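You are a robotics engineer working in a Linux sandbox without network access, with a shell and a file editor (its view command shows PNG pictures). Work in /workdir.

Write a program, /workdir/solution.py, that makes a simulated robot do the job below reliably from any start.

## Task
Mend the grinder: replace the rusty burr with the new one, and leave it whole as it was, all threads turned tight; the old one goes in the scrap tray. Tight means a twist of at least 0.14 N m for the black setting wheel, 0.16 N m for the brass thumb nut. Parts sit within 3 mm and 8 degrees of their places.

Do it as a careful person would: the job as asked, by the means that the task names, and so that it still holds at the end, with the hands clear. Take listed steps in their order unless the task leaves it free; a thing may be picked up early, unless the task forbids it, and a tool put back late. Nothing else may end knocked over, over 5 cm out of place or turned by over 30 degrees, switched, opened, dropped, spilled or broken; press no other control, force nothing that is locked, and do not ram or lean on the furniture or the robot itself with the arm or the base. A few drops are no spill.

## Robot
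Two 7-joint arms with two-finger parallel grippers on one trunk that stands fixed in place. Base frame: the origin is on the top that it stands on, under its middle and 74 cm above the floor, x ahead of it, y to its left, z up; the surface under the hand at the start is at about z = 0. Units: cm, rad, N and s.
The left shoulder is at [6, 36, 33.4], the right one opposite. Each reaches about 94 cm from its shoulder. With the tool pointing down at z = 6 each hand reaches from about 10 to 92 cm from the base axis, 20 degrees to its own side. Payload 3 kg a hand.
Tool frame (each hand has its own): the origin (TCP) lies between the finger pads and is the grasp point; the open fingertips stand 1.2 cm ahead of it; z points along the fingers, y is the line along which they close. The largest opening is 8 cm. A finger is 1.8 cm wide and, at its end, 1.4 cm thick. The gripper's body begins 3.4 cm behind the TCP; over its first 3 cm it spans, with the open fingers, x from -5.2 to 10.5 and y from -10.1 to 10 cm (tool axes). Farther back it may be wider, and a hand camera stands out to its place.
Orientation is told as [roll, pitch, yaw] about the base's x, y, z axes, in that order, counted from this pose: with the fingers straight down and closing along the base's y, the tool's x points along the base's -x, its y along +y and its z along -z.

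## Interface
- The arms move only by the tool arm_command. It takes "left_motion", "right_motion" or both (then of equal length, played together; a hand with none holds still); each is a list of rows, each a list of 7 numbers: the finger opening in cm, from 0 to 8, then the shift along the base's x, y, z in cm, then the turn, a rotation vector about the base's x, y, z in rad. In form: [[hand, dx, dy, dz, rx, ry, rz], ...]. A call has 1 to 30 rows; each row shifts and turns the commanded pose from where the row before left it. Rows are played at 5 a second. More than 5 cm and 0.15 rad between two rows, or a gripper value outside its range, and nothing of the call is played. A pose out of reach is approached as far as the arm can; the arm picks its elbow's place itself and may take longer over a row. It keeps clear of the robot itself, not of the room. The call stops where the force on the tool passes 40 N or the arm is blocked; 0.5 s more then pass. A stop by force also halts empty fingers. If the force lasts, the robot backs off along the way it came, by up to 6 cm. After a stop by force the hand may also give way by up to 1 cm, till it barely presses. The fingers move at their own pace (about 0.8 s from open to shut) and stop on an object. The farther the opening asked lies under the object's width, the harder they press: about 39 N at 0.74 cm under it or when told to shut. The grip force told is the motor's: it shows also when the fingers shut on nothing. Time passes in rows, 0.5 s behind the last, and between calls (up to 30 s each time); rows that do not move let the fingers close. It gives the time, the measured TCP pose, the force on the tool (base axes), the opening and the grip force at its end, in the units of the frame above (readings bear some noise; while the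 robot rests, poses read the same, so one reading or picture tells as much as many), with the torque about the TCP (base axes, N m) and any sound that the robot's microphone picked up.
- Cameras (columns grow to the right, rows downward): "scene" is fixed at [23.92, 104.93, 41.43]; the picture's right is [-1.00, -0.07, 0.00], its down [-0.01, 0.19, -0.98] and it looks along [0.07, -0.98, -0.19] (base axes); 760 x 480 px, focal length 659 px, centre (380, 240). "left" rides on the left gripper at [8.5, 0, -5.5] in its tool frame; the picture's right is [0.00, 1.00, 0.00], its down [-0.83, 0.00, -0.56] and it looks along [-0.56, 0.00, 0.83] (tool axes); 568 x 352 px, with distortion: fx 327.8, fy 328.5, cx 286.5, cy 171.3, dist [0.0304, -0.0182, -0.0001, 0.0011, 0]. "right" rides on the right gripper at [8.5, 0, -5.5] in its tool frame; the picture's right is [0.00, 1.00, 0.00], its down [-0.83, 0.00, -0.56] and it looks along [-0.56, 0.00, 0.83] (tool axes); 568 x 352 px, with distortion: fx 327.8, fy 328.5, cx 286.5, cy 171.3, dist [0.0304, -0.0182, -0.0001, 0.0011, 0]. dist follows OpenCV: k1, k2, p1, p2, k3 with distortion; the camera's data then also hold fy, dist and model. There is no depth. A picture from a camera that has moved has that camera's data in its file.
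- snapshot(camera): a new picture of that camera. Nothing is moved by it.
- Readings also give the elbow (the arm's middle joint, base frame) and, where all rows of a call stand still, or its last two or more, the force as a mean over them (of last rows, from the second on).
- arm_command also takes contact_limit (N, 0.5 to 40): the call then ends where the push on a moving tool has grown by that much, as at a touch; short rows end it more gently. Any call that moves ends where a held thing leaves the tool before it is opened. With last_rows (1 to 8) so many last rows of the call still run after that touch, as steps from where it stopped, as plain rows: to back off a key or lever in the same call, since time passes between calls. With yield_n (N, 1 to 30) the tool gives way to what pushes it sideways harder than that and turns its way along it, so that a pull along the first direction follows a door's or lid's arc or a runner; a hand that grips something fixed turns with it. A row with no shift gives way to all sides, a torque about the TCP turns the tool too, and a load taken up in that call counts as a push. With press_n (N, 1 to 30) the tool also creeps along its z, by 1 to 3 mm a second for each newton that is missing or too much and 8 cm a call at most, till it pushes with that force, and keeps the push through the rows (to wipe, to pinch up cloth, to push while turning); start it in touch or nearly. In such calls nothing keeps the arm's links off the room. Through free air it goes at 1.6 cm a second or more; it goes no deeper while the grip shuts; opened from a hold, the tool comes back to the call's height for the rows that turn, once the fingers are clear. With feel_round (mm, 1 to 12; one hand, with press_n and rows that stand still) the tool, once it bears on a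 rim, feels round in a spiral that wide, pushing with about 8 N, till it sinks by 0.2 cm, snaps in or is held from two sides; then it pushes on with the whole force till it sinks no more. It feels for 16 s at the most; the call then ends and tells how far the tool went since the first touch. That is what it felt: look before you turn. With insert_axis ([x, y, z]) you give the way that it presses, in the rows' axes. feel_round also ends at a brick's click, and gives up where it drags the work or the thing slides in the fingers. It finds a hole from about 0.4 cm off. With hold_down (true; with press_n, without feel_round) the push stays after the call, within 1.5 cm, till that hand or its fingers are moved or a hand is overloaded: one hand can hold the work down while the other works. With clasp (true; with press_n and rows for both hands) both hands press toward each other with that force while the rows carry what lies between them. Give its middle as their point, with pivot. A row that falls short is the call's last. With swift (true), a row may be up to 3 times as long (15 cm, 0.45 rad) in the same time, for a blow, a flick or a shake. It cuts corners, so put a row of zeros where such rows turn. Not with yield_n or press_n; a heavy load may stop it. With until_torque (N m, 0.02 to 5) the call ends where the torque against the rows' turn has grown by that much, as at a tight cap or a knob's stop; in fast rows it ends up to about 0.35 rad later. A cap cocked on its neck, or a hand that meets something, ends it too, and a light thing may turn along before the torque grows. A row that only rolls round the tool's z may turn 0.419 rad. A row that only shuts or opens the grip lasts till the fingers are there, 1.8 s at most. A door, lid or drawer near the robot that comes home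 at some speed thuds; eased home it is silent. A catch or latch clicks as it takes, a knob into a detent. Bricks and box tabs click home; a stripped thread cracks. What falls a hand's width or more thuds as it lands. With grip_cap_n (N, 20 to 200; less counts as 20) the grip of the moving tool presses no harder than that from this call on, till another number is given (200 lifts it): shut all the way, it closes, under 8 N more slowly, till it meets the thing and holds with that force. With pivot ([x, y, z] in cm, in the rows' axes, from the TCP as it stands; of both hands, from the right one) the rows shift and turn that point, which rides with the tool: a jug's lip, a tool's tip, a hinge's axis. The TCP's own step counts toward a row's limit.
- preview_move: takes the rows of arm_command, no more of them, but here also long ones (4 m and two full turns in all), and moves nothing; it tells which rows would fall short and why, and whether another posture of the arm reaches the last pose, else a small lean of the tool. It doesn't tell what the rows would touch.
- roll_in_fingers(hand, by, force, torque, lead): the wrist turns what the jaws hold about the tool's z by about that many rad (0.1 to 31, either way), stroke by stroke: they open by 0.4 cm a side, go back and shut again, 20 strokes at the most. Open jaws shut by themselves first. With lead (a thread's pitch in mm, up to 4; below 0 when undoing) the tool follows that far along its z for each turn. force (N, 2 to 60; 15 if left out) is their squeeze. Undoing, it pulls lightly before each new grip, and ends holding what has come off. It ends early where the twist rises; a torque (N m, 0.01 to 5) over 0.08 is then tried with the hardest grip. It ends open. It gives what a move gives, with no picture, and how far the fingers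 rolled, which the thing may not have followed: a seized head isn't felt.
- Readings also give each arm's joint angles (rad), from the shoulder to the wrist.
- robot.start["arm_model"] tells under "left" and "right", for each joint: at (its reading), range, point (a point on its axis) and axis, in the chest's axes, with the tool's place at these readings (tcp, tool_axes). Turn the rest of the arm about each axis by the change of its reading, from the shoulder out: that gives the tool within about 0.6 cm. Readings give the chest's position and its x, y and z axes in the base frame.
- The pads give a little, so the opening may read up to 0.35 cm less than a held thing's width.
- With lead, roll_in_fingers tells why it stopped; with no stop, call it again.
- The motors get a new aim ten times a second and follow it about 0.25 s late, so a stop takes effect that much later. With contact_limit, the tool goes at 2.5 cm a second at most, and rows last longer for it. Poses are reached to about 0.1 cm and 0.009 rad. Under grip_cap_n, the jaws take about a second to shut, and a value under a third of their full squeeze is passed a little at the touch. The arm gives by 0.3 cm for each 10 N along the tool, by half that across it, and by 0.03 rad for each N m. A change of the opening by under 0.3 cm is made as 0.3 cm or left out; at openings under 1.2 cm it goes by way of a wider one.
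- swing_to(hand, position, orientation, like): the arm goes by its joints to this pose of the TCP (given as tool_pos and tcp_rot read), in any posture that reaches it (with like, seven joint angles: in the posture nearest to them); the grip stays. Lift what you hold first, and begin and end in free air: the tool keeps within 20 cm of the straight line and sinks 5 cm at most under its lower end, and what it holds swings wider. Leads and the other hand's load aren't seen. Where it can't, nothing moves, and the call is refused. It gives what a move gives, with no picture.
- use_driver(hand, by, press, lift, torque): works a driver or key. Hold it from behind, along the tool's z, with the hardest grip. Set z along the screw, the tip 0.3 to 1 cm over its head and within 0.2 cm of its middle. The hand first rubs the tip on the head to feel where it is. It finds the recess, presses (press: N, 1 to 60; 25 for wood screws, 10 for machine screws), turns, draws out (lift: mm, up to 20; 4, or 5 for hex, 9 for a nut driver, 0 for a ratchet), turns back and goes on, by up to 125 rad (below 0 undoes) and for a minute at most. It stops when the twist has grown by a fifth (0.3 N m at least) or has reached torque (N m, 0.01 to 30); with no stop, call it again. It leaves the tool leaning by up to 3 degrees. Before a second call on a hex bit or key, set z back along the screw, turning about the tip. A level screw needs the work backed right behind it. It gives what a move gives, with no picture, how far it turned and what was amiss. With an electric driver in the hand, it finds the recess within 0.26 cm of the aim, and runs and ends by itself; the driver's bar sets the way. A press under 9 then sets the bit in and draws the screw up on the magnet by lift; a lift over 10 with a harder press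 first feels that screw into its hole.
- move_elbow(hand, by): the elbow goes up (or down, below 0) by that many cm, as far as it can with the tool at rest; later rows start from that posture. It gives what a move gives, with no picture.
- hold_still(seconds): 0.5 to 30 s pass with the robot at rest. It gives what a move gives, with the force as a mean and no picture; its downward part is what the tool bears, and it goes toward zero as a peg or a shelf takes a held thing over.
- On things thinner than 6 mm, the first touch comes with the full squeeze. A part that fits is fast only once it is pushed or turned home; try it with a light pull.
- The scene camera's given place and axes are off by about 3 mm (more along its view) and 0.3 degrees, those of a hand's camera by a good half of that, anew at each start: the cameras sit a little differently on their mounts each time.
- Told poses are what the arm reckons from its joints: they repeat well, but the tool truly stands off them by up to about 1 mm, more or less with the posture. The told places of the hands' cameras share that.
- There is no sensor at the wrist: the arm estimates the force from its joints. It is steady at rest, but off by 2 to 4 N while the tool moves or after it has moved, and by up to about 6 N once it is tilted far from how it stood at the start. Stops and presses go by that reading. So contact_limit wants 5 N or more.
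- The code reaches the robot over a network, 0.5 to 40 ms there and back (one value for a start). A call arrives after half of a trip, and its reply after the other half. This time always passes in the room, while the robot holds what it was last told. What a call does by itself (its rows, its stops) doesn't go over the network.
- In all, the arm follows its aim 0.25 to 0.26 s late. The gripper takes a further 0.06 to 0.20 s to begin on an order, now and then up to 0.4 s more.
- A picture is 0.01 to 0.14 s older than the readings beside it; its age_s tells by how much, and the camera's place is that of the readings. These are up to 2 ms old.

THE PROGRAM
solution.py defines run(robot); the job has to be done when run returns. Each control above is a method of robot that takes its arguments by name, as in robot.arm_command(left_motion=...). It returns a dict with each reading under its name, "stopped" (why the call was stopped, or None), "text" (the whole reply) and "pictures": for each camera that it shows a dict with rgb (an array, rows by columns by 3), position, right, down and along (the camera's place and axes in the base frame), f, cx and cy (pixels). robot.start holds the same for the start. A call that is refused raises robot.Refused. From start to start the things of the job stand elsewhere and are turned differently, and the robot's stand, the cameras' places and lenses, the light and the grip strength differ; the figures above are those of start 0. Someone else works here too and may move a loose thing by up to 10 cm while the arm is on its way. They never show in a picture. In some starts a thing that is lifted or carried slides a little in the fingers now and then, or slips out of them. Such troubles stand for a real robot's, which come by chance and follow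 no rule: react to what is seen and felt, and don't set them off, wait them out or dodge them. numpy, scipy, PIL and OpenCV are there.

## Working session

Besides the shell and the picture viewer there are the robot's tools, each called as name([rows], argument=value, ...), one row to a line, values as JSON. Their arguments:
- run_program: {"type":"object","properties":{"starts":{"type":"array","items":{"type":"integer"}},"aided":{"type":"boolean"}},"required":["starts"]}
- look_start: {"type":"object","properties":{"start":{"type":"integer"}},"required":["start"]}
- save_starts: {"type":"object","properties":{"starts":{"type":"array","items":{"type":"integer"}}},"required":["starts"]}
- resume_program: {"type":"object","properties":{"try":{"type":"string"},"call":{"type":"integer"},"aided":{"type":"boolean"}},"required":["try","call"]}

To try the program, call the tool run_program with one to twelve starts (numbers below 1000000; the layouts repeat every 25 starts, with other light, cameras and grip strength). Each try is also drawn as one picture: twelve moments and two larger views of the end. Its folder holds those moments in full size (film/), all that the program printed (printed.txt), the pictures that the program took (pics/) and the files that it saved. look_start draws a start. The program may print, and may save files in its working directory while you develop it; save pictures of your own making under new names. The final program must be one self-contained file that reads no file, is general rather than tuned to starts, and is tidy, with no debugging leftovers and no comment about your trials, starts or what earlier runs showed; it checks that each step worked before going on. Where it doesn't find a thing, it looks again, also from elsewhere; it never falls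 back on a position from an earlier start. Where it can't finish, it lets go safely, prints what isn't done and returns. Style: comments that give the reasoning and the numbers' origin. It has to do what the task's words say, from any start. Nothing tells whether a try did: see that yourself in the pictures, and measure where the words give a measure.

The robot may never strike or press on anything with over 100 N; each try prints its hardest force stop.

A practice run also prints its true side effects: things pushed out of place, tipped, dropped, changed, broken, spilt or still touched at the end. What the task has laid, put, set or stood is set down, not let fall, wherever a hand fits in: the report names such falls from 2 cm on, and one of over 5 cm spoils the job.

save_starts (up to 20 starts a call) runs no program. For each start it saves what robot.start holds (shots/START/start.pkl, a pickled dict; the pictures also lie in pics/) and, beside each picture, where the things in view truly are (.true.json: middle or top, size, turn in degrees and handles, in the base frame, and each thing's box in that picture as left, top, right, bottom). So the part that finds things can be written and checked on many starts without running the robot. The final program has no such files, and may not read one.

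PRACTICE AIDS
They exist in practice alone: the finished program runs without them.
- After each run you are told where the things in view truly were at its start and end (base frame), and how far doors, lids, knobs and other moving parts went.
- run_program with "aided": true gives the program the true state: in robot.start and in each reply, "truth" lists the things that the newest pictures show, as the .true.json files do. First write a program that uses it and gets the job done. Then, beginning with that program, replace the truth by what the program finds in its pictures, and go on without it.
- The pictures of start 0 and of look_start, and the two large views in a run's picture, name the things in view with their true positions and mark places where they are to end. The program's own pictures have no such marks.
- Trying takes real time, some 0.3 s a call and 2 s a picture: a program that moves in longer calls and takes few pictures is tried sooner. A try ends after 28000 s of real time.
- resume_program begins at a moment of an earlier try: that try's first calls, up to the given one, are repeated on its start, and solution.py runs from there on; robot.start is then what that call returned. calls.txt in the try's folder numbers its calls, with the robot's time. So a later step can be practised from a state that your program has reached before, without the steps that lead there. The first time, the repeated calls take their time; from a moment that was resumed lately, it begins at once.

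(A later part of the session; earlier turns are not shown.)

```bash
cd /workdir; sed -n 1,380p dev/src/e_job.py
```

```text
# ------------------------------------------------------------------------------------------------
# The job
# ------------------------------------------------------------------------------------------------

YAWS = np.arange(24) * TURN / 24
STRAIGHT_DOWN = np.radians(34)  # the lean at which a hand's camera looks straight down
TRIES = 12  # for bringing one part to one place; relays and rightings count too
SEEN = 0.4  # edges suit the right pose by 0.45 to 0.8, and bare table by under 0.35
LUMP = 0.5  # a part scores 0.6 or more as a lump, the table's grain and other things' edges under 0.4
KNOWN = 0.58  # edges and colour together, of a part that is searched for
FOUND = 0.75  # the merit that find() gives a thing in its right place is 0.85 or more


class Job:
    def __init__(self, robot):
        self.robot = robot
        self.arms = [Arm(robot, 'left'), Arm(robot, 'right')]
        self.grinder, self.tray, self.board = Thing('grinder', BODY), Thing('scrap tray', TRAY), Thing('board', BOARD)
        self.parts = make_parts()
        self.nut, self.crank, self.wheel, self.hopper, self.rusty, self.new = self.parts
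        self.table = None
        self.missing = []  # things that are to be searched for
        self.working = None  # the arm that is out over the table
        self.mechanic = None  # the arm that works on the stack from above

    def steps(self):
        stack = [self.nut, self.crank, self.wheel, self.hopper]
        yield 'find the things', self.survey
        for part in stack:
            yield f'take off the {part.name}', lambda part=part: self.bring(part, self.table_poses)
        yield 'put the rusty burr in the tray', lambda: self.bring(self.rusty, self.tray_poses)
        for part in [self.new] + stack[::-1]:
            yield f'put on the {part.name}' + ' tight' * (part.pitch > 0), lambda part=part: self.bring(part, self.shaft_poses)
        yield 'check the work', self.check

    def other(self, arm):
        return self.arms[arm is self.arms[0]]

    # -- where things are

    def restack(self):
        """Make the grinder's shape carry the parts that are on it, and give those their places."""
        self.grinder.shape = BODY
        for part in self.parts:
            if part.mounted:
                self.grinder.shape = self.grinder.shape.carrying(part.shape, part.seat + part.rise)
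                if self.grinder.place is not None:
                    part.stand(self.grinder.place + (part.seat + part.rise) * UP, self.grinder.yaw)

    def things(self, *but):
        """What is known to stand about."""
        away = self.missing + [arm.load for arm in self.arms]
        loose = [part for part in self.parts if not part.mounted and part not in away]
        return [thing for thing in (self.grinder, self.tray, self.board, *loose)
                if thing.place is not None and thing not in but]

    def on_floor(self, spots):
        """The spots, each at the level of what stands there."""
        spots = spots * [1, 1, 0]
        for thing, half, level in ((self.board, 4.6, 0.6), (self.tray, 5.2, 0.4), (self.grinder, 5.5, 7.04)):
            spots[np.abs((spots - thing.place) @ thing.turn)[:, :2].max(1) < half, 2] = level
        return spots

    def room(self, arm, opening, *but, load=None):
        points = np.vstack([thing.world(thing.shape.cloud) for thing in self.things(*but, load)] + [self.table.walls])
        balls = np.vstack([np.pad(points, ((0, 0), (0, 1))), trunk_balls(arm, self.other(arm))])
        return Room(arm, balls, opening, load)

    # -- moving about

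    def travel(self, arm, goal):
        """Take the hand to a pose by a short way that is clear; False if there is none."""
        arm.raise_elbow()
        route = Route(arm, self.room(arm, arm.span if arm.load else arm.opening, load=arm.load), goal)
        for corners in itertools.chain(itertools.islice(route.plain(), 8), itertools.islice(route.winding(), 3)):
            legs = [arm.arc(a, b) for a, b in zip(corners, corners[1:]) if not a.near(b)]
            if legs and not arm.can_play(sum(legs, [])):
                continue
            for leg in legs:
                if not arm.play(leg):
                    raise Lost(f'the {arm.side} arm met something on its way')
                arm.raise_elbow()
            return True
        return False

    def travel_to_best(self, arm, poses, rise):
        """Go to above the first of the poses that can be reached, and give that pose."""
        for pose in poses[:12]:
            above = pose.at_height(rise(pose.tcp[2]))
            if self.travel(arm, above) and arm.can_play(arm.line(pose, 3.0)):
                return pose
        raise NoWay(f'the {arm.side} arm finds no way there')

    def swing(self, arm, stations):
        """Take an empty hand, high up, through stations given as bearing and reach from its shoulder."""
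        for bearing, reach in stations:
            if not self.travel(arm, arm.from_polar(reach, bearing, HIGH + 2, bearing)):
                raise Stuck(f'the {arm.side} arm cannot swing round')

    def rest(self, arm):
        """Swing an arm round, folded, and unfold it with its back to the grinder.

        The shoulder is much broader than deep, so that leaves the other hand the most room.
        """
        away = arm.outward * np.clip(np.pi + arm.outward * arm.bearing(self.grinder.place), 1.6, 2.4)
        self.swing(arm, [(-0.25 * arm.outward, 30), (away, 30)])
        arm.stretch_out(away, HIGH + 2)

    def use(self, arm):
        if arm is not self.working:
            self.rest(self.working)
            self.swing(arm, [(arm.bearing(arm.tcp), 30), (-0.25 * arm.outward, 30)])
            self.working = arm

    # -- choosing how to hold and where to put

    @staticmethod
    def ranked(arm, rated):
        """The usable ones of (merit, pose) pairs, best first; less turning of the wrist breaks ties."""
        rated = [(merit - 0.15 * abs(pose.yaw - arm.pose.yaw), pose) for merit, pose in rated if merit > -np.inf]
        return [pose for _, pose in sorted(rated, key=lambda pair: -pair[0])]

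    def stroke(self, arm, part):
        """The longest range of yaws through which the hand can turn a threaded part."""
        room = self.room(arm, part.opening, self.grinder)
        tcp = self.grinder.place + (part.seat + part.grip) * UP
        yaws = arm.middle_yaw(tcp) + np.linspace(-2.5, 2.5, 51)
        runs, count = ndimage.label([room.clearance(Pose(tcp, yaw)) > 1.0 for yaw in yaws])
        if not count:
            raise NoWay(f'there is no room to turn the {part.name}')
        return yaws[runs == np.argmax(np.bincount(runs)[1:]) + 1][[0, -1]]

    def rate_grasps(self, arm, part, for_shaft):
        """(merit, pose) pairs for gripping a part; for_shaft, only in ways with which it can go on there."""
        if part.mounted and part.pitch:  # best at the beginning of a stroke
            return [(-yaw, Pose(part.place + part.grip * UP, yaw)) for yaw in np.linspace(*self.stroke(arm, part), 5)]
        under = self.grinder if part.mounted else self.board if apart(part.place, self.board.place) < 7 else None
        # The palm would meet the shaft's top, so a burr goes on and off it in a leaning hand.
        # Otherwise the hand leans only to keep away from something close by.
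        leans = [part.lean] if part.mounted or for_shaft else [0.0, -0.3, 0.4, 0.8]
        rated = [] if part.fallen else self.rate_upright(arm, part, self.room(arm, part.opening, part, under), leans)
        if for_shaft:
            at_shaft = None
            for index, (merit, pose) in enumerate(rated):
                if part.holds or at_shaft is None:
                    part.hold(pose)
                    at_shaft = max(merit for merit, _ in self.rate_shaft(arm, part))
                rated[index] = min(merit, at_shaft) + 0.5 * merit, pose
        elif not rated and not part.mounted:
            rated = [(merit - 4, pose) for merit, pose in self.rate_anyhow(arm, part, self.room(arm, part.opening, under))]
        return rated

    @staticmethod
    def rate_upright(arm, part, room, leans):
        """Grasps of an upright part about its axis."""
        rated = []
        for lean, hold in itertools.product(leans, part.holds or YAWS):
            on_board = 0.3 < part.place[2] < 1  # which has a rim
            height = max(part.grip, hand_depth(Pose(UP, 0.0, lean).turn[2]) + 0.25 * on_board)
            pose = arm.make_pose(part.place + height * UP, part.yaw - hold, lean)
            merit = room.merit(pose) - (3 + 2 * abs(lean)) * (lean != leans[0])
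            if part.shape is CRANK:  # best squarely across the bar, with the knob away from the camera
                merit -= 4 * abs(wrap(hold, np.pi)) + 3 * (np.cos(hold) < 0)
            if merit > -np.inf:
                rated.append((merit, pose))
        return rated

    @staticmethod
    def rate_anyhow(arm, part, room, quarters=range(4), skews=(0.0, -0.25, 0.25, -0.5, 0.5)):
        """Grasps of a part as it lies, rated by how far leaning the other way then raises it.

        Gripped across its axis it goes from its side to upright, or from upside down to its side.
        Gripped by its ends it stays as it lies, but can be taken out of a tight place.
        """
        x, y, z = part.turn[:, 2]
        floor = part.world(part.shape.extremes)[:, 2].min()
        rated = []
        for quarter, askew in itertools.product(quarters, skews):
            yaw = np.arctan2(y, x) + quarter * TURN / 4 + askew
            handles = part.handles if quarter % 2 == 0 or abs(z) > 0.95 else [part.shape.corners[0].mean(0) * UP]
            for handle, lean in itertools.product(handles, np.linspace(*LEANS, 19)):
                turn = Pose(UP, yaw, lean).turn
                tcp = part.world(handle) - 0.4 * turn[:, 2]  # toward the fingertips, where the hand is freer to lean
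                lift = max(floor + hand_depth(turn[2]) + 0.15 * (floor > 0.3) - tcp[2], 0)
                pose = arm.make_pose(tcp + lift * UP, yaw, lean)
                merit = room.merit(pose) if lift < 0.35 else -np.inf
                if merit > -np.inf:
                    part.hold(pose)
                    merit -= 8 * max(landing_leans(part)[1][0], 0.2) + 0.5 * abs(lean - 0.3) + 4 * abs(askew) * (abs(z) < 0.95)
                    rated.append((merit, pose))
        return rated

    def seated(self, arm, part, yaw, height):
        """The pose in which the hand holds a part upright on the shaft's line, at that height."""
        lean = part.upright_lean()
        if part.holds:  # the part's own yaw counts, so the hand's follows from it
            ahead = Pose(UP, 0.0, lean).turn @ part.in_hand[1][:, 0]
            yaw = self.grinder.yaw - np.arctan2(ahead[1], ahead[0])
        return arm.make_pose(self.grinder.place + height * UP - Pose(UP, yaw, lean).turn @ part.in_hand[0], yaw, lean)

    def rate_shaft(self, arm, part):
        room = self.room(arm, part.width + 1, self.grinder, load=part)
        poses = [self.seated(arm, part, yaw, part.seat + part.entry) for yaw in ([0.0] if part.holds else YAWS)]
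        return [(min(room.merit(pose), room.merit(pose.shifted((SHAFT_TOP - part.seat - 6) * UP)) if part.lean else np.inf), pose)
                for pose in poses]

    def shaft_poses(self, arm, part):
        return self.ranked(arm, self.rate_shaft(arm, part))

    @staticmethod
    def landing(arm, part, spot, yaw, lean):
        """The pose in which the held part, or else the hand, just comes down to a spot."""
        turn = Pose(UP, yaw, lean).turn
        offset = np.append(turn[:2] @ part.in_hand[0], -max(part.depth(turn[2]), hand_depth(turn[2])))
        return arm.make_pose(spot - offset, yaw, lean)

    def tray_poses(self, arm, part):
        """A leaning hand is low at its back; so near the rim it leans less, and the burr rocks upright."""
        room = self.room(arm, part.width + 1, load=part)
        rated = []
        for lean in {round(np.clip(part.upright_lean(), 0, most), 2) for most in (0.0, 0.3, 0.55)}:
            for yaw in self.tray.yaw + YAWS:
                pose = self.landing(arm, part, self.tray.place + 0.4 * UP, yaw, lean)
                rated.append((room.merit(pose) + lean, pose))
        return self.ranked(arm, rated)

    def table_poses(self, arm, part, heir=None):
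        """Poses that stand a part on free table near the grinder, where the heir can take it up for the shaft."""
        heir = heir or (self.mechanic if not part.lean else arm)
        spots = self.table.cells[ndimage.binary_erosion(self.table.top, iterations=4)]
        away = lambda point: np.hypot(*(spots - point).T[:2])
        scores = 0.5 * np.minimum(self.table.gap(spots), 14) - 0.25 * np.maximum(away(self.grinder.place), 19)
        for user in {arm, heir}:
            scores -= 0.4 * np.maximum(np.abs(away(user.shoulder) - 50) - 12, 0)
        # The gripper is 21 cm long: count room up to 11 cm from all that stands about, and 14 from the robot.
        bounds = [(thing.world(thing.shape.cloud.mean(0)), np.ptp(thing.shape.cloud[:, 0]) / 2, 11) for thing in self.things(part)]
        bounds += [(np.zeros(3), 7, 14)] + [(user.shoulder, 11, 14) for user in self.arms]
        for middle, radius, plenty in bounds:
            scores += np.where(away(middle) > radius + 5, 0.4 * np.minimum(away(middle) - radius, plenty), -np.inf)
        room, heirs_room = self.room(arm, part.opening, load=part), self.room(heir, part.opening, part)
        leans = np.unique(landing_leans(part)[0][:3 if part.tumbled else 1])
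        retraced = heir is arm and abs(part.lean - leans[0]) < 0.1 and not part.tumbled  # taken up as it is put down
        rated, good = [], 0
        for index, lean in itertools.product(peaks(scores, spots, 70, 4.0), leans):
            poses = [self.landing(arm, part, spots[index], yaw, lean) for yaw in YAWS]
            handles = spots[index] + [pose.turn @ part.in_hand[1] @ part.handles[0] for pose in poses]  # the crank's is far out
            poses = self.ranked(arm, [(room.merit(pose), pose) for pose, gap in zip(poses, self.table.gap(handles)) if gap > 4])
            for _ in range(2 if retraced else 4):
                if poses:
                    outlook = 0.0 if retraced else self.outlook(heir, heirs_room, part, poses[0])
                    rated.append((scores[index] + room.merit(poses[0]) + outlook, poses[0]))
                    good += outlook > -4
                    poses = [pose for pose in poses if abs(pose.yaw - poses[0].yaw) > 0.7]
            if good >= 12 * len(leans) or len(rated) >= 150:
                break
        return self.ranked(arm, rated)

    def outlook(self, arm, room, part, pose):
        """How well an arm could take up a part that is let go of at a pose: by the third best way, as some may be refused."""
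        part = replace(part)
        part.follow(pose)
        tilt = part.tilt
        part.come_to_rest(part.place * [1, 1, 0])
        if part.fallen:
            rated = [(merit - 4, pose) for merit, pose in self.rate_anyhow(arm, part, room, (0, 2), (0.0,))]
        else:
            rated = self.rate_upright(arm, part, room, [part.lean])
        return sorted([-25.0] * 3 + [merit for merit, _ in rated])[-3] - 3 * tilt + 8 * part.tumbled

    def choose(self, part, goal, barred):
        """The arm that takes a part on, its grasps, and where it puts the part.

        If no arm reaches both the part and the goal, one stands it down for the other;
        and a fallen part is stood up first.
        """
        first = self.working if part.lean else self.mechanic
        arms = sorted(self.arms, key=lambda arm: arm is not first)
        for arm in arms if not part.fallen else ():
            if (arm, 'take') in barred or (arm, 'put') in barred or (goal == self.shaft_poses and not part.lean and arm is not first):
                continue
            grasps = self.ranked(arm, self.rate_grasps(arm, part, goal == self.shaft_poses))
            if grasps:
                part.hold(grasps[0])
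                if goal(arm, part):
                    return arm, grasps, goal
        rated = {arm: self.rate_grasps(arm, part, False) for arm in arms if (arm, 'take') not in barred}
        if any(rated.values()):
            arm = max(rated, key=lambda arm: max([-np.inf] + [merit for merit, _ in rated[arm]]) + 3 * (arm is first))
            turn = Pose(UP, 0.0, part.lean).turn
            part.in_hand = -part.grip * turn[2], turn.T  # as it will be held once it stands elsewhere
            heirs = [heir for heir in arms[::-1] if (heir, 'put') not in barred and goal(heir, replace(part, tumbled=False))]
            heir = self.mechanic if self.mechanic in heirs or not heirs else heirs[0]
            return arm, self.ranked(arm, rated[arm]), lambda *how: self.table_poses(*how, heir)
        raise Stuck(f'no hand can get at the {part.name}')

    # -- taking and putting

    def bring(self, part, goal):
        """Take a part from wherever it is to the goal, starting afresh when something is amiss."""
        barred = set()  # what the robot has refused, though the rough model of the arms allows it
        for _ in range(TRIES):
            try:
                self.recover(barred)
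                if self.is_at(part, goal):
                    return
                arm, grasps, target = self.choose(part, goal, barred)
                self.use(arm)
                self.take(arm, part, grasps)
                barred -= {(arm, 'take') for arm in self.arms}
                if target == self.shaft_poses:
                    return self.put_on_shaft(arm, part)
                self.set_down(arm, part, target)
            except Lost as trouble:
                print(f'Trying again: {trouble}.')
                if isinstance(trouble, NoWay):
                    barred.add((self.working, 'put' if self.working.load else 'take'))
                elif trouble.thing and trouble.thing not in self.missing:
                    self.missing.append(trouble.thing)
        raise Stuck(f'the {part.name} did not get there in {TRIES} tries')

    def is_at(self, part, goal):
        """Whether a part, as last seen, stands on the table or lies in the tray, if that is the goal."""
        if part.mounted or goal == self.shaft_poses:
            return False
        level = self.on_floor(part.place[None])[0, 2]
        return level == 0.4 if goal == self.tray_poses else level < 1 and not part.fallen

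    def recover(self, barred):
        """Stand down what the hand still holds, and search for what is missing."""
        arm = self.working
        self.stand_down(arm, self.other(arm) if (arm, 'put') in barred else None)
        if self.missing:
            self.withdraw(arm)
        while self.missing:
            self.search(self.missing[-1])
            self.missing.pop()

    def withdraw(self, arm):
        """Open the fingers and lift them over the parts on the table, or over the shaft if they are at it."""
        arm.open(min(max(arm.opening, arm.reading('width') + 1.0, 4.0), 8.0))
        at_shaft = self.grinder.place is not None and apart(arm.tcp, self.grinder.place) < 4
        arm.move(arm.pose.at_height(max(arm.pose.tcp[2], SHAFT_TOP + 4.2 if at_shaft else 9.0)), 1.5)

    def stand_down(self, arm, heir=None):
        if arm.load:
            self.draw_off(arm)
            self.set_down(arm, arm.load, lambda *how: self.table_poses(*how, heir))

    def reach_for(self, arm, part, grasps):
        """Bring the open fingers round a part.  It may be moved at any time, so look till the last."""
        arm.open(part.opening)
        watched = self.grinder if part.mounted else part
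        grasp = self.travel_to_best(arm, grasps, lambda z: max(z + 4, SHAFT_TOP + 4.2) if part.mounted else z + 6)
        place, turn = part.place, part.turn
        for rise in (arm.pose.tcp[2] - grasp.tcp[2], 0.0):
            if not rise and not arm.move(pose, 0.5, contact_limit=8):
                raise Lost(f'the fingers met something on their way to the {part.name}', part)
            self.see(arm, watched)
            swing = Rotation.from_matrix(part.turn @ turn.T).as_rotvec()[2] * (not part.round)
            pose = Pose(part.place + turn_about(UP, swing) @ (grasp.tcp - place), grasp.yaw + swing, grasp.lean).at_height(grasp.tcp[2])
            if apart(pose.tcp, grasp.tcp) > 1.0 or abs(swing) > 0.25:
                raise Lost(f'the {part.name} has moved')
            if rise:
                arm.move(pose.shifted(rise * UP))
        arm.settle(pose)

    def take(self, arm, part, grasps):
        self.reach_for(arm, part, grasps)
        part.tumbled = part.fallen or apart(arm.tcp, part.place) > 0.5
        if part.mounted and part.pitch:
            self.unscrew(arm, part)
        else:
            arm.grip(part)
        arm.load = part
        part.hold(arm)
        if not part.tumbled:
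            part.in_hand[0][1] = 0.0  # the fingers have centred it
        if part.mounted:
            part.mounted = False
            self.restack()
```

```bash
cd /workdir; sed -n 381,760p dev/src/e_job.py
```

```text
            self.draw_off(arm)
        else:
            arm.shift(3 * UP)

    def draw_off(self, arm):
        """Lift the load till it is clear of the shaft, gently, for the grinder stands loose."""
        arm.load.follow(arm)
        rise = SHAFT_TOP + 1.3 - arm.load.place[2]
        if rise <= 0 or apart(arm.load.place, self.grinder.place) > 2:
            return
        top = arm.pose.shifted(rise * UP)
        for _ in range(4):
            if arm.move(top, 0.5, contact_limit=10):
                return
            arm.shift(-0.2 * UP)
        raise Stuck(f'the {arm.load.name} sticks on the shaft')

    def set_down(self, arm, part, goal):
        pose = self.travel_to_best(arm, goal(arm, part), lambda z: z + 5)
        if goal == self.tray_poses:
            place = self.tray.place
            self.see(arm, self.tray)
            if apart(place, self.tray.place) > 1.0:
                pose = self.travel_to_best(arm, goal(arm, part), lambda z: z + 5)
        arm.move(pose.shifted(1.5 * UP))
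        # Go down by feel, as the part may have slid; a stop well above the floor is tried again.
        up = pose.turn[2]
        beyond = np.clip(part.depth(up) - hand_depth(up) + 0.4, 0.0, 0.5)
        for _ in range(2):
            arm.move(pose.shifted(-beyond * UP), 0.2, contact_limit=6)
            if arm.tcp[2] < pose.tcp[2] + 0.4:
                break
        if arm.tcp[2] > pose.tcp[2] + 1.3:
            arm.shift(4 * UP)
            raise Lost(f'something is in the way of the {part.name}')
        part.follow(arm)
        arm.release()
        arm.shift(6 * UP)
        part.come_to_rest(self.on_floor(part.place[None])[0])
        if part.tumbled:
            raise Lost(f'the {part.name} needs a fresh look', part)
        self.see(arm, part)

    def put_on_shaft(self, arm, part):
        self.travel_to_best(arm, self.shaft_poses(arm, part), lambda z: z + SHAFT_TOP + 1.3 - part.seat - part.entry)
        for _ in range(3):
            self.line_up(arm, part)
            if self.push_home(arm, part):
                break
            self.draw_off(arm)
        else:
            raise Lost(f'the {part.name} does not go on the shaft')
        arm.release()
        part.mounted, part.rise = True, part.entry
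        self.restack()
        if part.pitch:
            self.screw_down(arm, part)
        self.withdraw(arm)

    def line_up(self, arm, part):
        """Hold the load's hole 0.5 cm over the shaft, judging both in the same picture."""
        for gap in (0.9, 0.5):
            self.see_load(arm, part)
            goal = self.seated(arm, part, arm.pose.yaw, SHAFT_TOP + gap)
            if np.linalg.norm(goal.tcp - arm.tcp) > 2.0:
                raise Lost('the grinder has moved', self.grinder)
            arm.settle(Pose(goal.tcp, arm.pose.yaw + wrap(goal.yaw - arm.pose.yaw), goal.lean))

    def push_home(self, arm, part):
        """Lower the load along the shaft by feel; True once it is at its height."""
        part.follow(arm)
        home = arm.tcp[2] - (part.place[2] - self.grinder.place[2] - part.seat - part.entry)
        tip = home + SHAFT_TOP - part.seat - part.entry
        for _ in range(4):
            # Short rows where it may touch, at the tip and at its seat: a stop comes 0.25 s late.
            heights = [arm.pose.tcp[2]]
            while heights[-1] > home - 0.35:
                heights.append(heights[-1] - (0.4 if home + 0.9 < heights[-1] < tip - 0.5 else 0.15))
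            arm.play([arm.pose.at_height(z) for z in heights], contact_limit=6)
            if arm.tcp[2] < home + 0.3:
                return True
            arm.feel_down(3 if part.lean else 2, 6)
            if arm.tcp[2] < home + 0.15:
                return True
        return False

    # -- threads

    def turning_range(self, arm, part):
        """The yaws between which the open hand, now round the part, can really roll."""
        ends = []
        for end in self.stroke(arm, part):
            while abs(end - arm.pose.yaw) > 0.2 and not arm.can_play(arm.line(Pose(arm.pose.tcp, end), 3.0)):
                end -= 0.2 * np.sign(end - arm.pose.yaw)
            ends.append(end)
        if ends[1] - ends[0] < 0.8:
            raise NoWay(f'there is no room to turn the {part.name}')
        return ends

    def unscrew(self, arm, part):
        """Turn a part off its thread, stroke by stroke, and end holding it."""
        first, last = self.turning_range(arm, part)
        thread = part.entry / part.pitch * TURN
        base, turned = arm.pose.tcp[2] - part.rise, thread * part.rise / part.entry
        height = lambda angle: base + part.entry * min(angle / thread, 1.0)
        while turned < 2.5 * thread:
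            arm.open(part.width + 1.0)
            arm.roll(first)
            arm.grip(part)
            turned += last - first
            arm.roll(last, height(turned) - arm.pose.tcp[2])
            part.rise = height(turned) - base
            if turned > thread:
                # A 0.3 cm pull meets 7 N or more while the thread holds (the arm's give), else none.
                pull, z = arm.reading('ft_force')[2], arm.tcp[2]
                arm.shift(0.3 * UP)
                if pull - arm.reading('ft_force')[2] < 4.5 and arm.tcp[2] > z + 0.15:
                    part.place = np.append(part.place[:2], arm.tcp[2] - part.grip)
                    return
                arm.shift(-0.3 * UP)
        raise Stuck(f'the {part.name} does not come off its thread')

    def twist(self, arm, part, angle, squeeze, drop=0.0):
        """Turn a part on by an angle and give the twist at the end.

        The arm's estimate of the twist is off by up to 0.2 N m, but by the same amount as long as
        it rests; so the reading after the fingers have let go is taken from the one before.
        """
        arm.grip(part, squeeze)
        arm.roll(arm.pose.yaw - angle, -drop)
        loaded = arm.reading('moment')[2]
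        arm.open(part.width + 1.0)
        return loaded - arm.reading('moment')[2]

    def screw_down(self, arm, part):
        self.see(arm, self.grinder)
        top = self.grinder.place + (part.seat + part.entry + part.grip) * UP
        arm.settle(Pose(top, arm.pose.yaw))
        last, first = self.turning_range(arm, part)
        thread = part.entry / part.pitch * TURN
        turned, squeeze, twists = 0.0, part.squeeze, []
        while True:
            # Long strokes till a turn and a half before the seat, then short ones to feel it.
            seated = len(twists) > 0
            angle = 0.25 if seated else max(min(thread - 1.5 * TURN - turned, first - last), min(1.2, first - last))
            if arm.pose.yaw - angle < last - 0.01:
                arm.roll(first)
            turned += angle
            drop = arm.pose.tcp[2] - (top[2] - part.entry * min(turned / thread + 0.1, 1.0))
            twist = self.twist(arm, part, angle, squeeze, drop)
            if seated or twist > 0.11:
                twists.append(twist)
            if len(twists) == 4 and max(twists[1:]) < 0.1:
                twists = []  # a false alarm: it runs freely again
            if sum(value > 1.5 * part.tight for value in twists) >= 2 or len(twists) > 14:
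                break
            if len(twists) > 6:
                squeeze = 60.0
            if turned > 2 * thread and not twists:
                raise Lost(f'the {part.name} does not take its thread')
        part.rise = 0.0
        self.restack()
        print(f'{part.name}: {turned / TURN:.1f} turns, twists', np.round(twists, 2))
        if max(twists) < 1.2 * part.tight:
            raise Stuck(f'the fingers slip on the {part.name} before it is tight')

    # -- looking

    def see(self, arm, thing, view=None):
        """Look at a thing from where the hand is, and set its place right."""
        view, place, turn = view or arm.look(), thing.place, thing.turn
        others = self.things(thing)
        if arm.load:
            arm.load.follow(arm)
            others.append(arm.load)
        if fit(thing, [view], slack_of(1.0, 0.0 if thing.round else 0.15), others) < SEEN:
            thing.place, thing.turn = place, turn
            raise Lost(f'the {thing.name} is not where it was', thing)
        self.restack()

    def see_load(self, arm, part):
        """Set right where the part sits in the fingers, and where the grinder stands under it."""
        view = arm.look()
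        part.follow(arm)
        place, (x, y, _) = part.place, arm.turn.T
        slack = np.array([[*0.5 * x, 0, 0, 0], [*0.05 * y, 0, 0, 0], 0.08 * np.append(np.cross(y, place - arm.tcp), y)])
        # One picture cannot tell a slide along the fingers from one across them: a part that has slid is gripped anew.
        if fit(part, [view], slack) < SEEN or np.linalg.norm(part.place - place) > 0.25:
            raise Lost(f'the {part.name} has slid in the fingers')
        part.follow(arm)
        fit(part, [view], slack[:2])
        part.hold(arm)
        self.see(arm, self.grinder, view)

    def look_at(self, arm, point, distance, lean, swing=0.0):
        """A list of one picture with the point in its middle, or of none if the hand cannot get there."""
        room = self.room(arm, arm.opening)
        # The camera's place and line of sight in the tool's axes, from the task.
        target = np.array([8.5, 0, -5.5]) + distance * np.array([-0.56, 0, 0.83])
        rated = []
        for yaw, less in itertools.product(YAWS, (0.0, 0.3, -0.3)):
            pose = arm.make_pose(point - Pose(UP, yaw, lean - less).turn @ target, yaw, lean - less)
            rated.append((room.merit(pose) - 5 * abs(less) - 0.7 * abs(abs(pose.yaw - arm.pose.yaw) - swing), pose))
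        return next(([arm.look()] for pose in self.ranked(arm, rated)[:4] if self.travel(arm, pose)), [])

    def overviews(self, arm, near):
        """Pictures from above, one by one: of a place, and then of the table round it."""
        ring = near + circle(20, 0, count=8)
        for station in (near, near, *ring[self.table.gap(ring) > 2]):
            yield from self.look_at(arm, station, 38, STRAIGHT_DOWN, 1.2 * (station is near))

    def search(self, thing):
        """Find a thing that has been moved or has fallen, with one hand's camera and then the other's."""
        if thing in self.parts and thing.mounted:
            thing = self.grinder
        near = thing.place * [1, 1, 0]
        if thing in self.parts and apart(near, self.grinder.place) < 2.5 and self.is_on_shaft(thing):
            return
        for arm in (self.working, self.other(self.working)):
            self.use(arm)
            if (self.search_part if thing in self.parts else self.search_stand)(arm, thing, near):
                return
        raise Stuck(f'the {thing.name} is nowhere to be seen')

    def is_on_shaft(self, part):
        """Whether a part that slipped over the shaft has slid down it; the hand is still above."""
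        view = self.working.look()
        part.stand(self.grinder.place + (part.seat + part.entry) * UP, part.yaw)
        edges = fit(part, [view], slack_of(0.15, 0.0 if part.round else 0.3, 0.3), [self.grinder])
        part.mounted, part.rise = edges > SEEN + 0.1 and colour_share(part, [view]) > 0.3, part.entry
        self.restack()
        return part.mounted

    def search_stand(self, arm, thing, near):
        """Find the grinder, the tray or the board; each looks alike from four sides."""
        yaw = thing.yaw
        views = []
        for view in self.overviews(arm, near):
            views.append(view)
            if find(thing, views, grid(near, 14, 1.5), level_turns(TURN / 4), self.things(thing)) > FOUND:
                thing.stand(thing.place, yaw + wrap(thing.yaw - yaw, TURN / 4))
                self.restack()
                return True
            thing.stand(near, yaw)
        return False

    def lumps(self, part, views, spots):
        """How much the pictures suggest that a part lies on each of the spots."""
        known = [other for other in self.parts if other.mounted or other in self.things(part)]
        middles, found, seen = spots + 0.43 * part.width * UP, 0.0, 0.1
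        for view in views:
            scores, shown = lump_scores(view, middles, part, known)
            shown *= ~view.hidden(middles, [self.grinder]) & ~self.table.hides(view.camera()[0], middles)
            found, seen = found + shown * scores, seen + shown
        return found / seen

    def search_part(self, arm, part, near):
        """Find a loose part: go over each lump on the table that is no known thing, and see if it is that."""
        spots = grid(near, 36, 0.5)
        beside = np.abs((spots - self.grinder.place) @ self.grinder.turn)[:, :2].max(1)
        possible = (self.table.gap(spots) > 0.5) & (np.abs(beside - 6) > 0.8)  # not in a wall, nor on the grinder's edge
        for post, radius in [(np.zeros(3), 5)] + [(other.shoulder, 9) for other in self.arms]:
            possible &= np.hypot(*(spots - post).T[:2]) > radius
        spots, views = self.on_floor(spots[possible]), []
        for view in self.overviews(arm, near):
            views.append(view)
            scores = self.lumps(part, views, spots)
            for spot in [spots[index] for index in peaks(scores, spots, 2, part.width) if scores[index] > LUMP]:
                close = sum((self.look_at(arm, spot + UP, 18, lean) for lean in (STRAIGHT_DOWN, 0.0)), [])
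                about = np.linalg.norm(spots - spot, axis=1) < 0.7 * part.width
                again = self.lumps(part, close + views[-1:], spots[about])
                if again.max() > LUMP and recognise(part, close or views, spots[about][np.argmax(again)],
                                                    self.things(part, self.tray, self.board)) > KNOWN:
                    return True
                part.stand(near)
                spots = spots[~about]
        return False

    def survey(self):
        """Photograph the table with both hands from high up, and from further stations till all is found."""
        for arm in self.arms:
            arm.opening = 8.0
            arm.move(arm.pose.at_height(HIGH))
        stations = [(30, 24, HIGH, 0.15, 0.17), (26, 15, 40, 0.0, STRAIGHT_DOWN),  # x, y, z, yaw and lean of the left hand
                    (38, 30, HIGH, 0.6, 0.4), (40, 16, HIGH, -0.3, 0.3), (30, 18, 40, 0.4, 0.4)]
        views = []
        for count, (x, y, z, yaw, lean) in enumerate(stations):
            for arm in sorted(self.arms, key=lambda arm: -arm.outward * arm.tcp[1]):  # the one with the freer way first
                arm.play(arm.arc(arm.pose, Pose(np.array([x, arm.outward * y, z], float), arm.outward * yaw, lean)))
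            views += [arm.look() for arm in self.arms]
            if count and self.read_survey(views):
                break
        else:
            raise Stuck('the grinder, the tray and the new burr do not all show')
        # Turning the hand needs the arm half stretched, so the one farther from the grinder works on it.
        self.mechanic = min(self.arms, key=lambda arm: abs(apart(arm.shoulder, self.grinder.place) - 56))
        self.rest(self.other(self.mechanic))
        self.working = self.mechanic
        self.calibrate(self.mechanic)

    def read_survey(self, views):
        """Place the things by the pictures; True if each one shows well."""
        self.table = Table(views)
        stands = self.grinder, self.tray, self.board
        self.grinder.shape = BODY.carrying(HOPPER, self.hopper.seat).carrying(NUT, self.nut.seat)
        merits = [find(thing, views, self.table.places(2), level_turns(TURN / 4), stands[:count])
                  for count, thing in enumerate(stands)]
        self.restack()
        self.find_crank_side(views)
        merits.append(find(self.new, views, grid(self.board.place, 4.5, 1.0, 0.6), [np.eye(3)], [self.grinder], 25))
        self.table.wall_in(self.things(), [(0, 0)] + [arm.shoulder for arm in self.arms])
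        return min(merits) > FOUND

    def find_crank_side(self, views):
        """The body looks alike from four sides; its yaw is to be that of the side with the crank."""
        place, yaws, qualities = self.grinder.place, self.grinder.yaw + np.arange(4) * TURN / 4, []
        for yaw in yaws:
            self.grinder.stand(place, yaw)
            qualities.append(fit(self.grinder, views, slack_of(0.2, 0.03)))
        self.grinder.stand(place, yaws[np.argmax(qualities)])
        self.restack()

    def calibrate(self, arm):
        """Look at the grinder from all round: the views agree only with the camera's true mount."""
        first, last = self.stroke(arm, self.nut)
        views = []
        for z, share in ((27, 0.75), (27, 0.25), (21, 1.0), (21, 0.5), (21, 0.0)):
            if self.travel(arm, Pose(self.grinder.place + z * UP, first + share * (last - first))):
                views.append(arm.look())
        qualities = [fit(self.grinder, views, slack_of(size, size / 5), learn_mount=True) for size in (1.0, 0.3)]
        if qualities[-1] < SEEN:
            raise Stuck('the grinder does not show where it was found')
        self.restack()

    def check(self):
        """Look the work over from two sides: is each part at its height, and the crank in line?"""
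        arm = self.mechanic
        self.use(arm)
        arm.open(8.0)
        views = sum((self.look_at(arm, self.wheel.place, 24, 0.0, swing) for swing in (0.0, 1.5)), [])
        if fit(self.grinder, views, slack_of(0.3, 0.05)) < SEEN:
            raise Stuck('the grinder does not look whole')
        self.restack()
        for part in (self.hopper, self.crank, self.nut):
            fit(part, views, slack_of(0.02, 0.0 if part.round else 0.2, 0.4), [other for other in self.parts if other.mounted])
            print(f'{part.name}: {part.place[2] - part.seat:.2f} high, {np.degrees(wrap(part.yaw - self.grinder.yaw)):.1f} deg')

    def let_go(self):
        """Leave things safe: stand down whatever is held, if need be right below, and lift the hands clear."""
        def lower(arm):
            if arm.load:
                arm.move(arm.pose.at_height(1.5), 0.4, contact_limit=6)

        for arm, action in itertools.product(self.arms, (self.stand_down, lower, self.withdraw)):
            try:
                action(arm)
            except (Lost, Stuck, self.robot.Refused) as trouble:
                print(f'While letting go: {trouble}.')


def run(robot):
    job = Job(robot)
    steps = list(job.steps())
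    for done, (_, step) in enumerate(steps):
        try:
            step()
        except (Lost, Stuck, robot.Refused) as trouble:
            job.let_go()
            print(f'Stopped: {trouble}.  Not done: ' + '; '.join(name for name, _ in steps[done:]) + '.')
            return
    print('The grinder is mended.')
```

```bash
cd /workdir; cat dev/ed.py dev/aid.py dev/sab.py dev/plans_now.py | cut -c1-220
```

```text
def sub(f,a,b,n=1):
    s=open(f).read(); assert s.count(a)>=1,(f,a); open(f,'w').write(s.replace(a,b) if n==0 else s.replace(a,b,n))
def between(f,a,b,new):
    s=open(f).read(); i=s.index(a); j=s.index(b,i) if b else len(s); open(f,'w').write(s[:i]+new+s[j:])
A,B,C,T,D,E=['/workdir/dev/src/'+n for n in ('a_head.py','b_shapes.py','c_vision.py','cz_table.py','d_arm.py','e_job.py')]


# ======================= practice only: a log of the calls =======================
import pickle, time, traceback
NAMES = {'grinder': 'grinder body', 'scrap tray': 'scrap tray', 'board': 'spares board', 'thumb nut': 'brass thumb nut', 'crank': 'crank',
         'setting wheel': 'black setting wheel', 'hopper': 'brass hopper', 'rusty burr': 'rusty burr', 'new burr': 'new burr'}
TRUTH = {}
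LOG = []
DIAG = []
shout = print
def print(*a): DIAG.append(f'[{SPY.n}] ' + ' '.join(map(str, a)))
class Spy:
    def __init__(s, robot):
        s.r = robot; s.start = robot.start; s.Refused = robot.Refused; s.n = 0; s.job = None; s.tag = ''; s.t = 0
        s.note(robot.start)
    def note(s, r):
        for t in r.get('truth', []):
            TRUTH[t['name']] = dict(t, n=s.n)
    def __getattr__(s, name):
        f = getattr(s.r, name)
        def call(**kw):
            r = f(**kw); s.n += 1; s.note(r); s.t = r.get('time_s', s.t)
            e = dict(n=s.n, call=name, tag=s.tag, why=[f.name for f in traceback.extract_stack()[-7:-1]], kw=kw, reply={k: v for k, v in r.items() if k not in ('pictures', 'text')})
            if 'pictures' in r:
                e['cam'] = {c: {k: v for k, v in p.items() if k != 'rgb'} for c, p in r['pictures'].items()}
            j = s.job
            if j:
                e['arms'] = {a.side: dict(aim=a.aim, tcp=a.tcp, turn=a.turn, width=a.reading('width'), load=a.load and a.load.name, in_hand=a.load and a.load.in_hand, mount=a.mount.copy(), yaw=a.pose.yaw, lean=a.pose.lea
                e['belief'] = {t.name: (t.place, t.turn, getattr(t, 'mounted', None)) for t in (j.grinder, j.tray, j.board, *j.parts)}
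            LOG.append(e)
            if name == 'preview_move':
                for k in r:
                    if 'fall short' in k: DIAG.append(f'   preview {s.n} {s.tag} {r[k][r[k].find('('):][:70]}')
            if name == 'arm_command':
                for k in r:
                    if 'out of reach' in k or 'sound' in k or 'heard' in k or 'leant' in k: DIAG.append(f'   call {s.n} {s.tag} {k} {str(r[k])[:120]}')
                if r['stopped'] and 'as much as was asked' not in r['stopped']: DIAG.append(f"   stop {s.n} {s.tag} {r['stopped'][:90]}")
            return r
        return call


_fit = fit
def fit(thing, views, slack, *a, **k):
    p = thing.place; q = _fit(thing, views, slack, *a, **k)
    who = traceback.extract_stack()[-2].name
    if who not in ('find', 'recognise', 'find_crank_side'):
        FITS.append((SPY.n, who, thing.name, q, p, thing.place, thing.turn))
        if q < 0.45: DIAG.append(f'   low {SPY.n} {who} {thing.name} {q:.2f}')
    return q
_recognise = recognise
def recognise(part, views, spot, others):
    q = _recognise(part, views, spot, others); t = TRUTH.get(NAMES[part.name], {})
    DIAG.append(f'   recognise {SPY.n} {part.name} q {q:.2f} views {len(views)} at {np.round(part.world(part.shape.extremes.mean(0)), 1)} tilt {np.degrees(part.tilt):.0f} yaw {np.degrees(part.yaw):.0f}; true {t.get("cent
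    return q
FITS = []
JOB = Job
def run(robot):
    global SPY
    SPY = spy = Spy(robot); job = JOB(spy); spy.job = job
    t0 = time.process_time()
    try:
        for name, step in job.steps():
            spy.tag = name
            step()
            print(name, 'ok t=%.0f call %d' % (spy.t, spy.n), job.working.side[0])
        end = 'DONE cpu %.0f' % (time.process_time() - t0)
    except (Lost, Stuck, robot.Refused) as trouble:
        end = f'STOPPED {spy.tag}: {trouble}'
        job.let_go()
    except Exception:
        end = 'CRASH ' + traceback.format_exc()[-300:]; print(traceback.format_exc())
    print(end); shout(end)
    pickle.dump(LOG, open('log.pkl', 'wb')); pickle.dump(FITS, open('fits.pkl', 'wb'))
    open('diag.txt', 'w').write('\n'.join(DIAG) + '\n')


# ======================= practice only: flips and drops on purpose =======================
SIGN = [1.0]
_landing_leans = landing_leans
def landing_leans(part):
    if SIGN[0] > 0: return _landing_leans(part)
    leans = np.linspace(*LEANS, 60)
    ups = np.column_stack([np.sin(leans), 0 * leans, -np.cos(leans)])
    falls = np.maximum(hand_depth(ups) - part.depth(ups), 0)
    tilts = np.arccos(np.clip(-ups @ part.in_hand[1][:, 2], -1, 1))
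    best = np.argmin(np.where(falls < 1.2, np.maximum(tilts - 0.3, 0) + 0.2 * tilts + 0.08 * falls + 0.01 * np.abs(leans), np.inf))
    return leans[[best]], tilts[[best]]
def true_tilt(part): return TRUTH[NAMES[part.name]]['tilt']
class Sab(Job):
    def find_again(self, part):
        self.missing.append(part); self.recover(set())
    def flip(self, part):
        for k in range(3):
            arm = self.working; SIGN[0] = -1
            try:
                room = self.room(arm, part.opening, self.board)
                grasps = self.ranked(arm, self.rate_anyhow(arm, part, room))
                self.reach_for(arm, part, grasps); part.tumbled = True; arm.grip(part); arm.load = part; part.hold(arm); arm.shift(3 * UP)
                self.outlook = lambda *a: 0.0
                self.set_down(arm, part, self.table_poses)
            except Lost as e: print('flip:', e)
            finally: SIGN[0] = 1; self.__dict__.pop('outlook', None)
            axis = part.turn[:, 2]; self.find_again(part)
            if part is self.wheel and part.fallen and part.turn[:, 2] @ axis < 0:
                part.lay(np.array([0, 0, .62]), part.world(np.array([0, 0, .62])) * [1, 1, 0], turn_about(UP, np.pi) @ part.turn)
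            print('flip', k, part.name, 'true tilt', true_tilt(part), 'believed', round(np.degrees(part.tilt)))
            if true_tilt(part) > 150 or (k and true_tilt(part) < 10 and part is self.wheel): break
        if true_tilt(part) > 150 and part.tilt < 2.5 and part is not self.wheel:
            part.lay(np.zeros(3), part.world(part.shape.extremes.mean(0)) * [1, 1, 0], turn_about([0, 1, 0], np.pi)); print('MISREAD, set from truth')
    def toss(self, part, z, lean):
        try:
            arm, grasps, _ = self.choose(part, self.table_poses, set()); self.use(arm); self.take(arm, part, grasps)
            for pose in self.table_poses(arm, part)[:8]:
                if self.travel(arm, Pose(pose.tcp * [1, 1, 0] + z * UP, pose.yaw, lean)): break
            part.follow(arm); arm.open(8.0); self.robot.hold_still(seconds=1.0)
        except Lost as e: print('toss:', e)
        self.find_again(part); print('tossed', part.name, 'true tilt', true_tilt(part), 'believed', round(np.degrees(part.tilt)))
        self.stand_up(part)
    def stand_up(self, part):
        self.bring(part, self.table_poses); print('STANDS', part.name, 'true tilt', true_tilt(part))
    def steps(self):
        steps = list(Job.steps(self)); yield steps[0]

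        plan = min(PLANS, key=lambda p: apart(p, self.grinder.place)); count, name, acts = PLANS[plan]
        yield from steps[1:1 + count]
        part = getattr(self, name)
        for act in acts:
            if act == 'flip': yield f'flip the {part.name}', lambda: self.flip(part)
            elif act == 'up': yield f'stand up the {part.name}', lambda: self.stand_up(part)
            elif act == 'on': yield f'put on the {part.name}', lambda: self.bring(part, self.shaft_poses)
            elif isinstance(act, str): part = getattr(self, act)
            else: yield f'toss the {part.name}', lambda: self.toss(part, *act)
JOB = Sab
PLANS = {(23.3, -18.3): (1, 'nut', ['flip', 'up', (14, 0.9), (16, 1.1), (12, 0.5)]), (20.4, 20.7): (1, 'nut', ['flip', 'up', (14, 1.1), 'new', 'flip', 'up']), (22.7, -6.9): (3, 'wheel', ['flip', 'on']), (18.9, -23.8): (0
```

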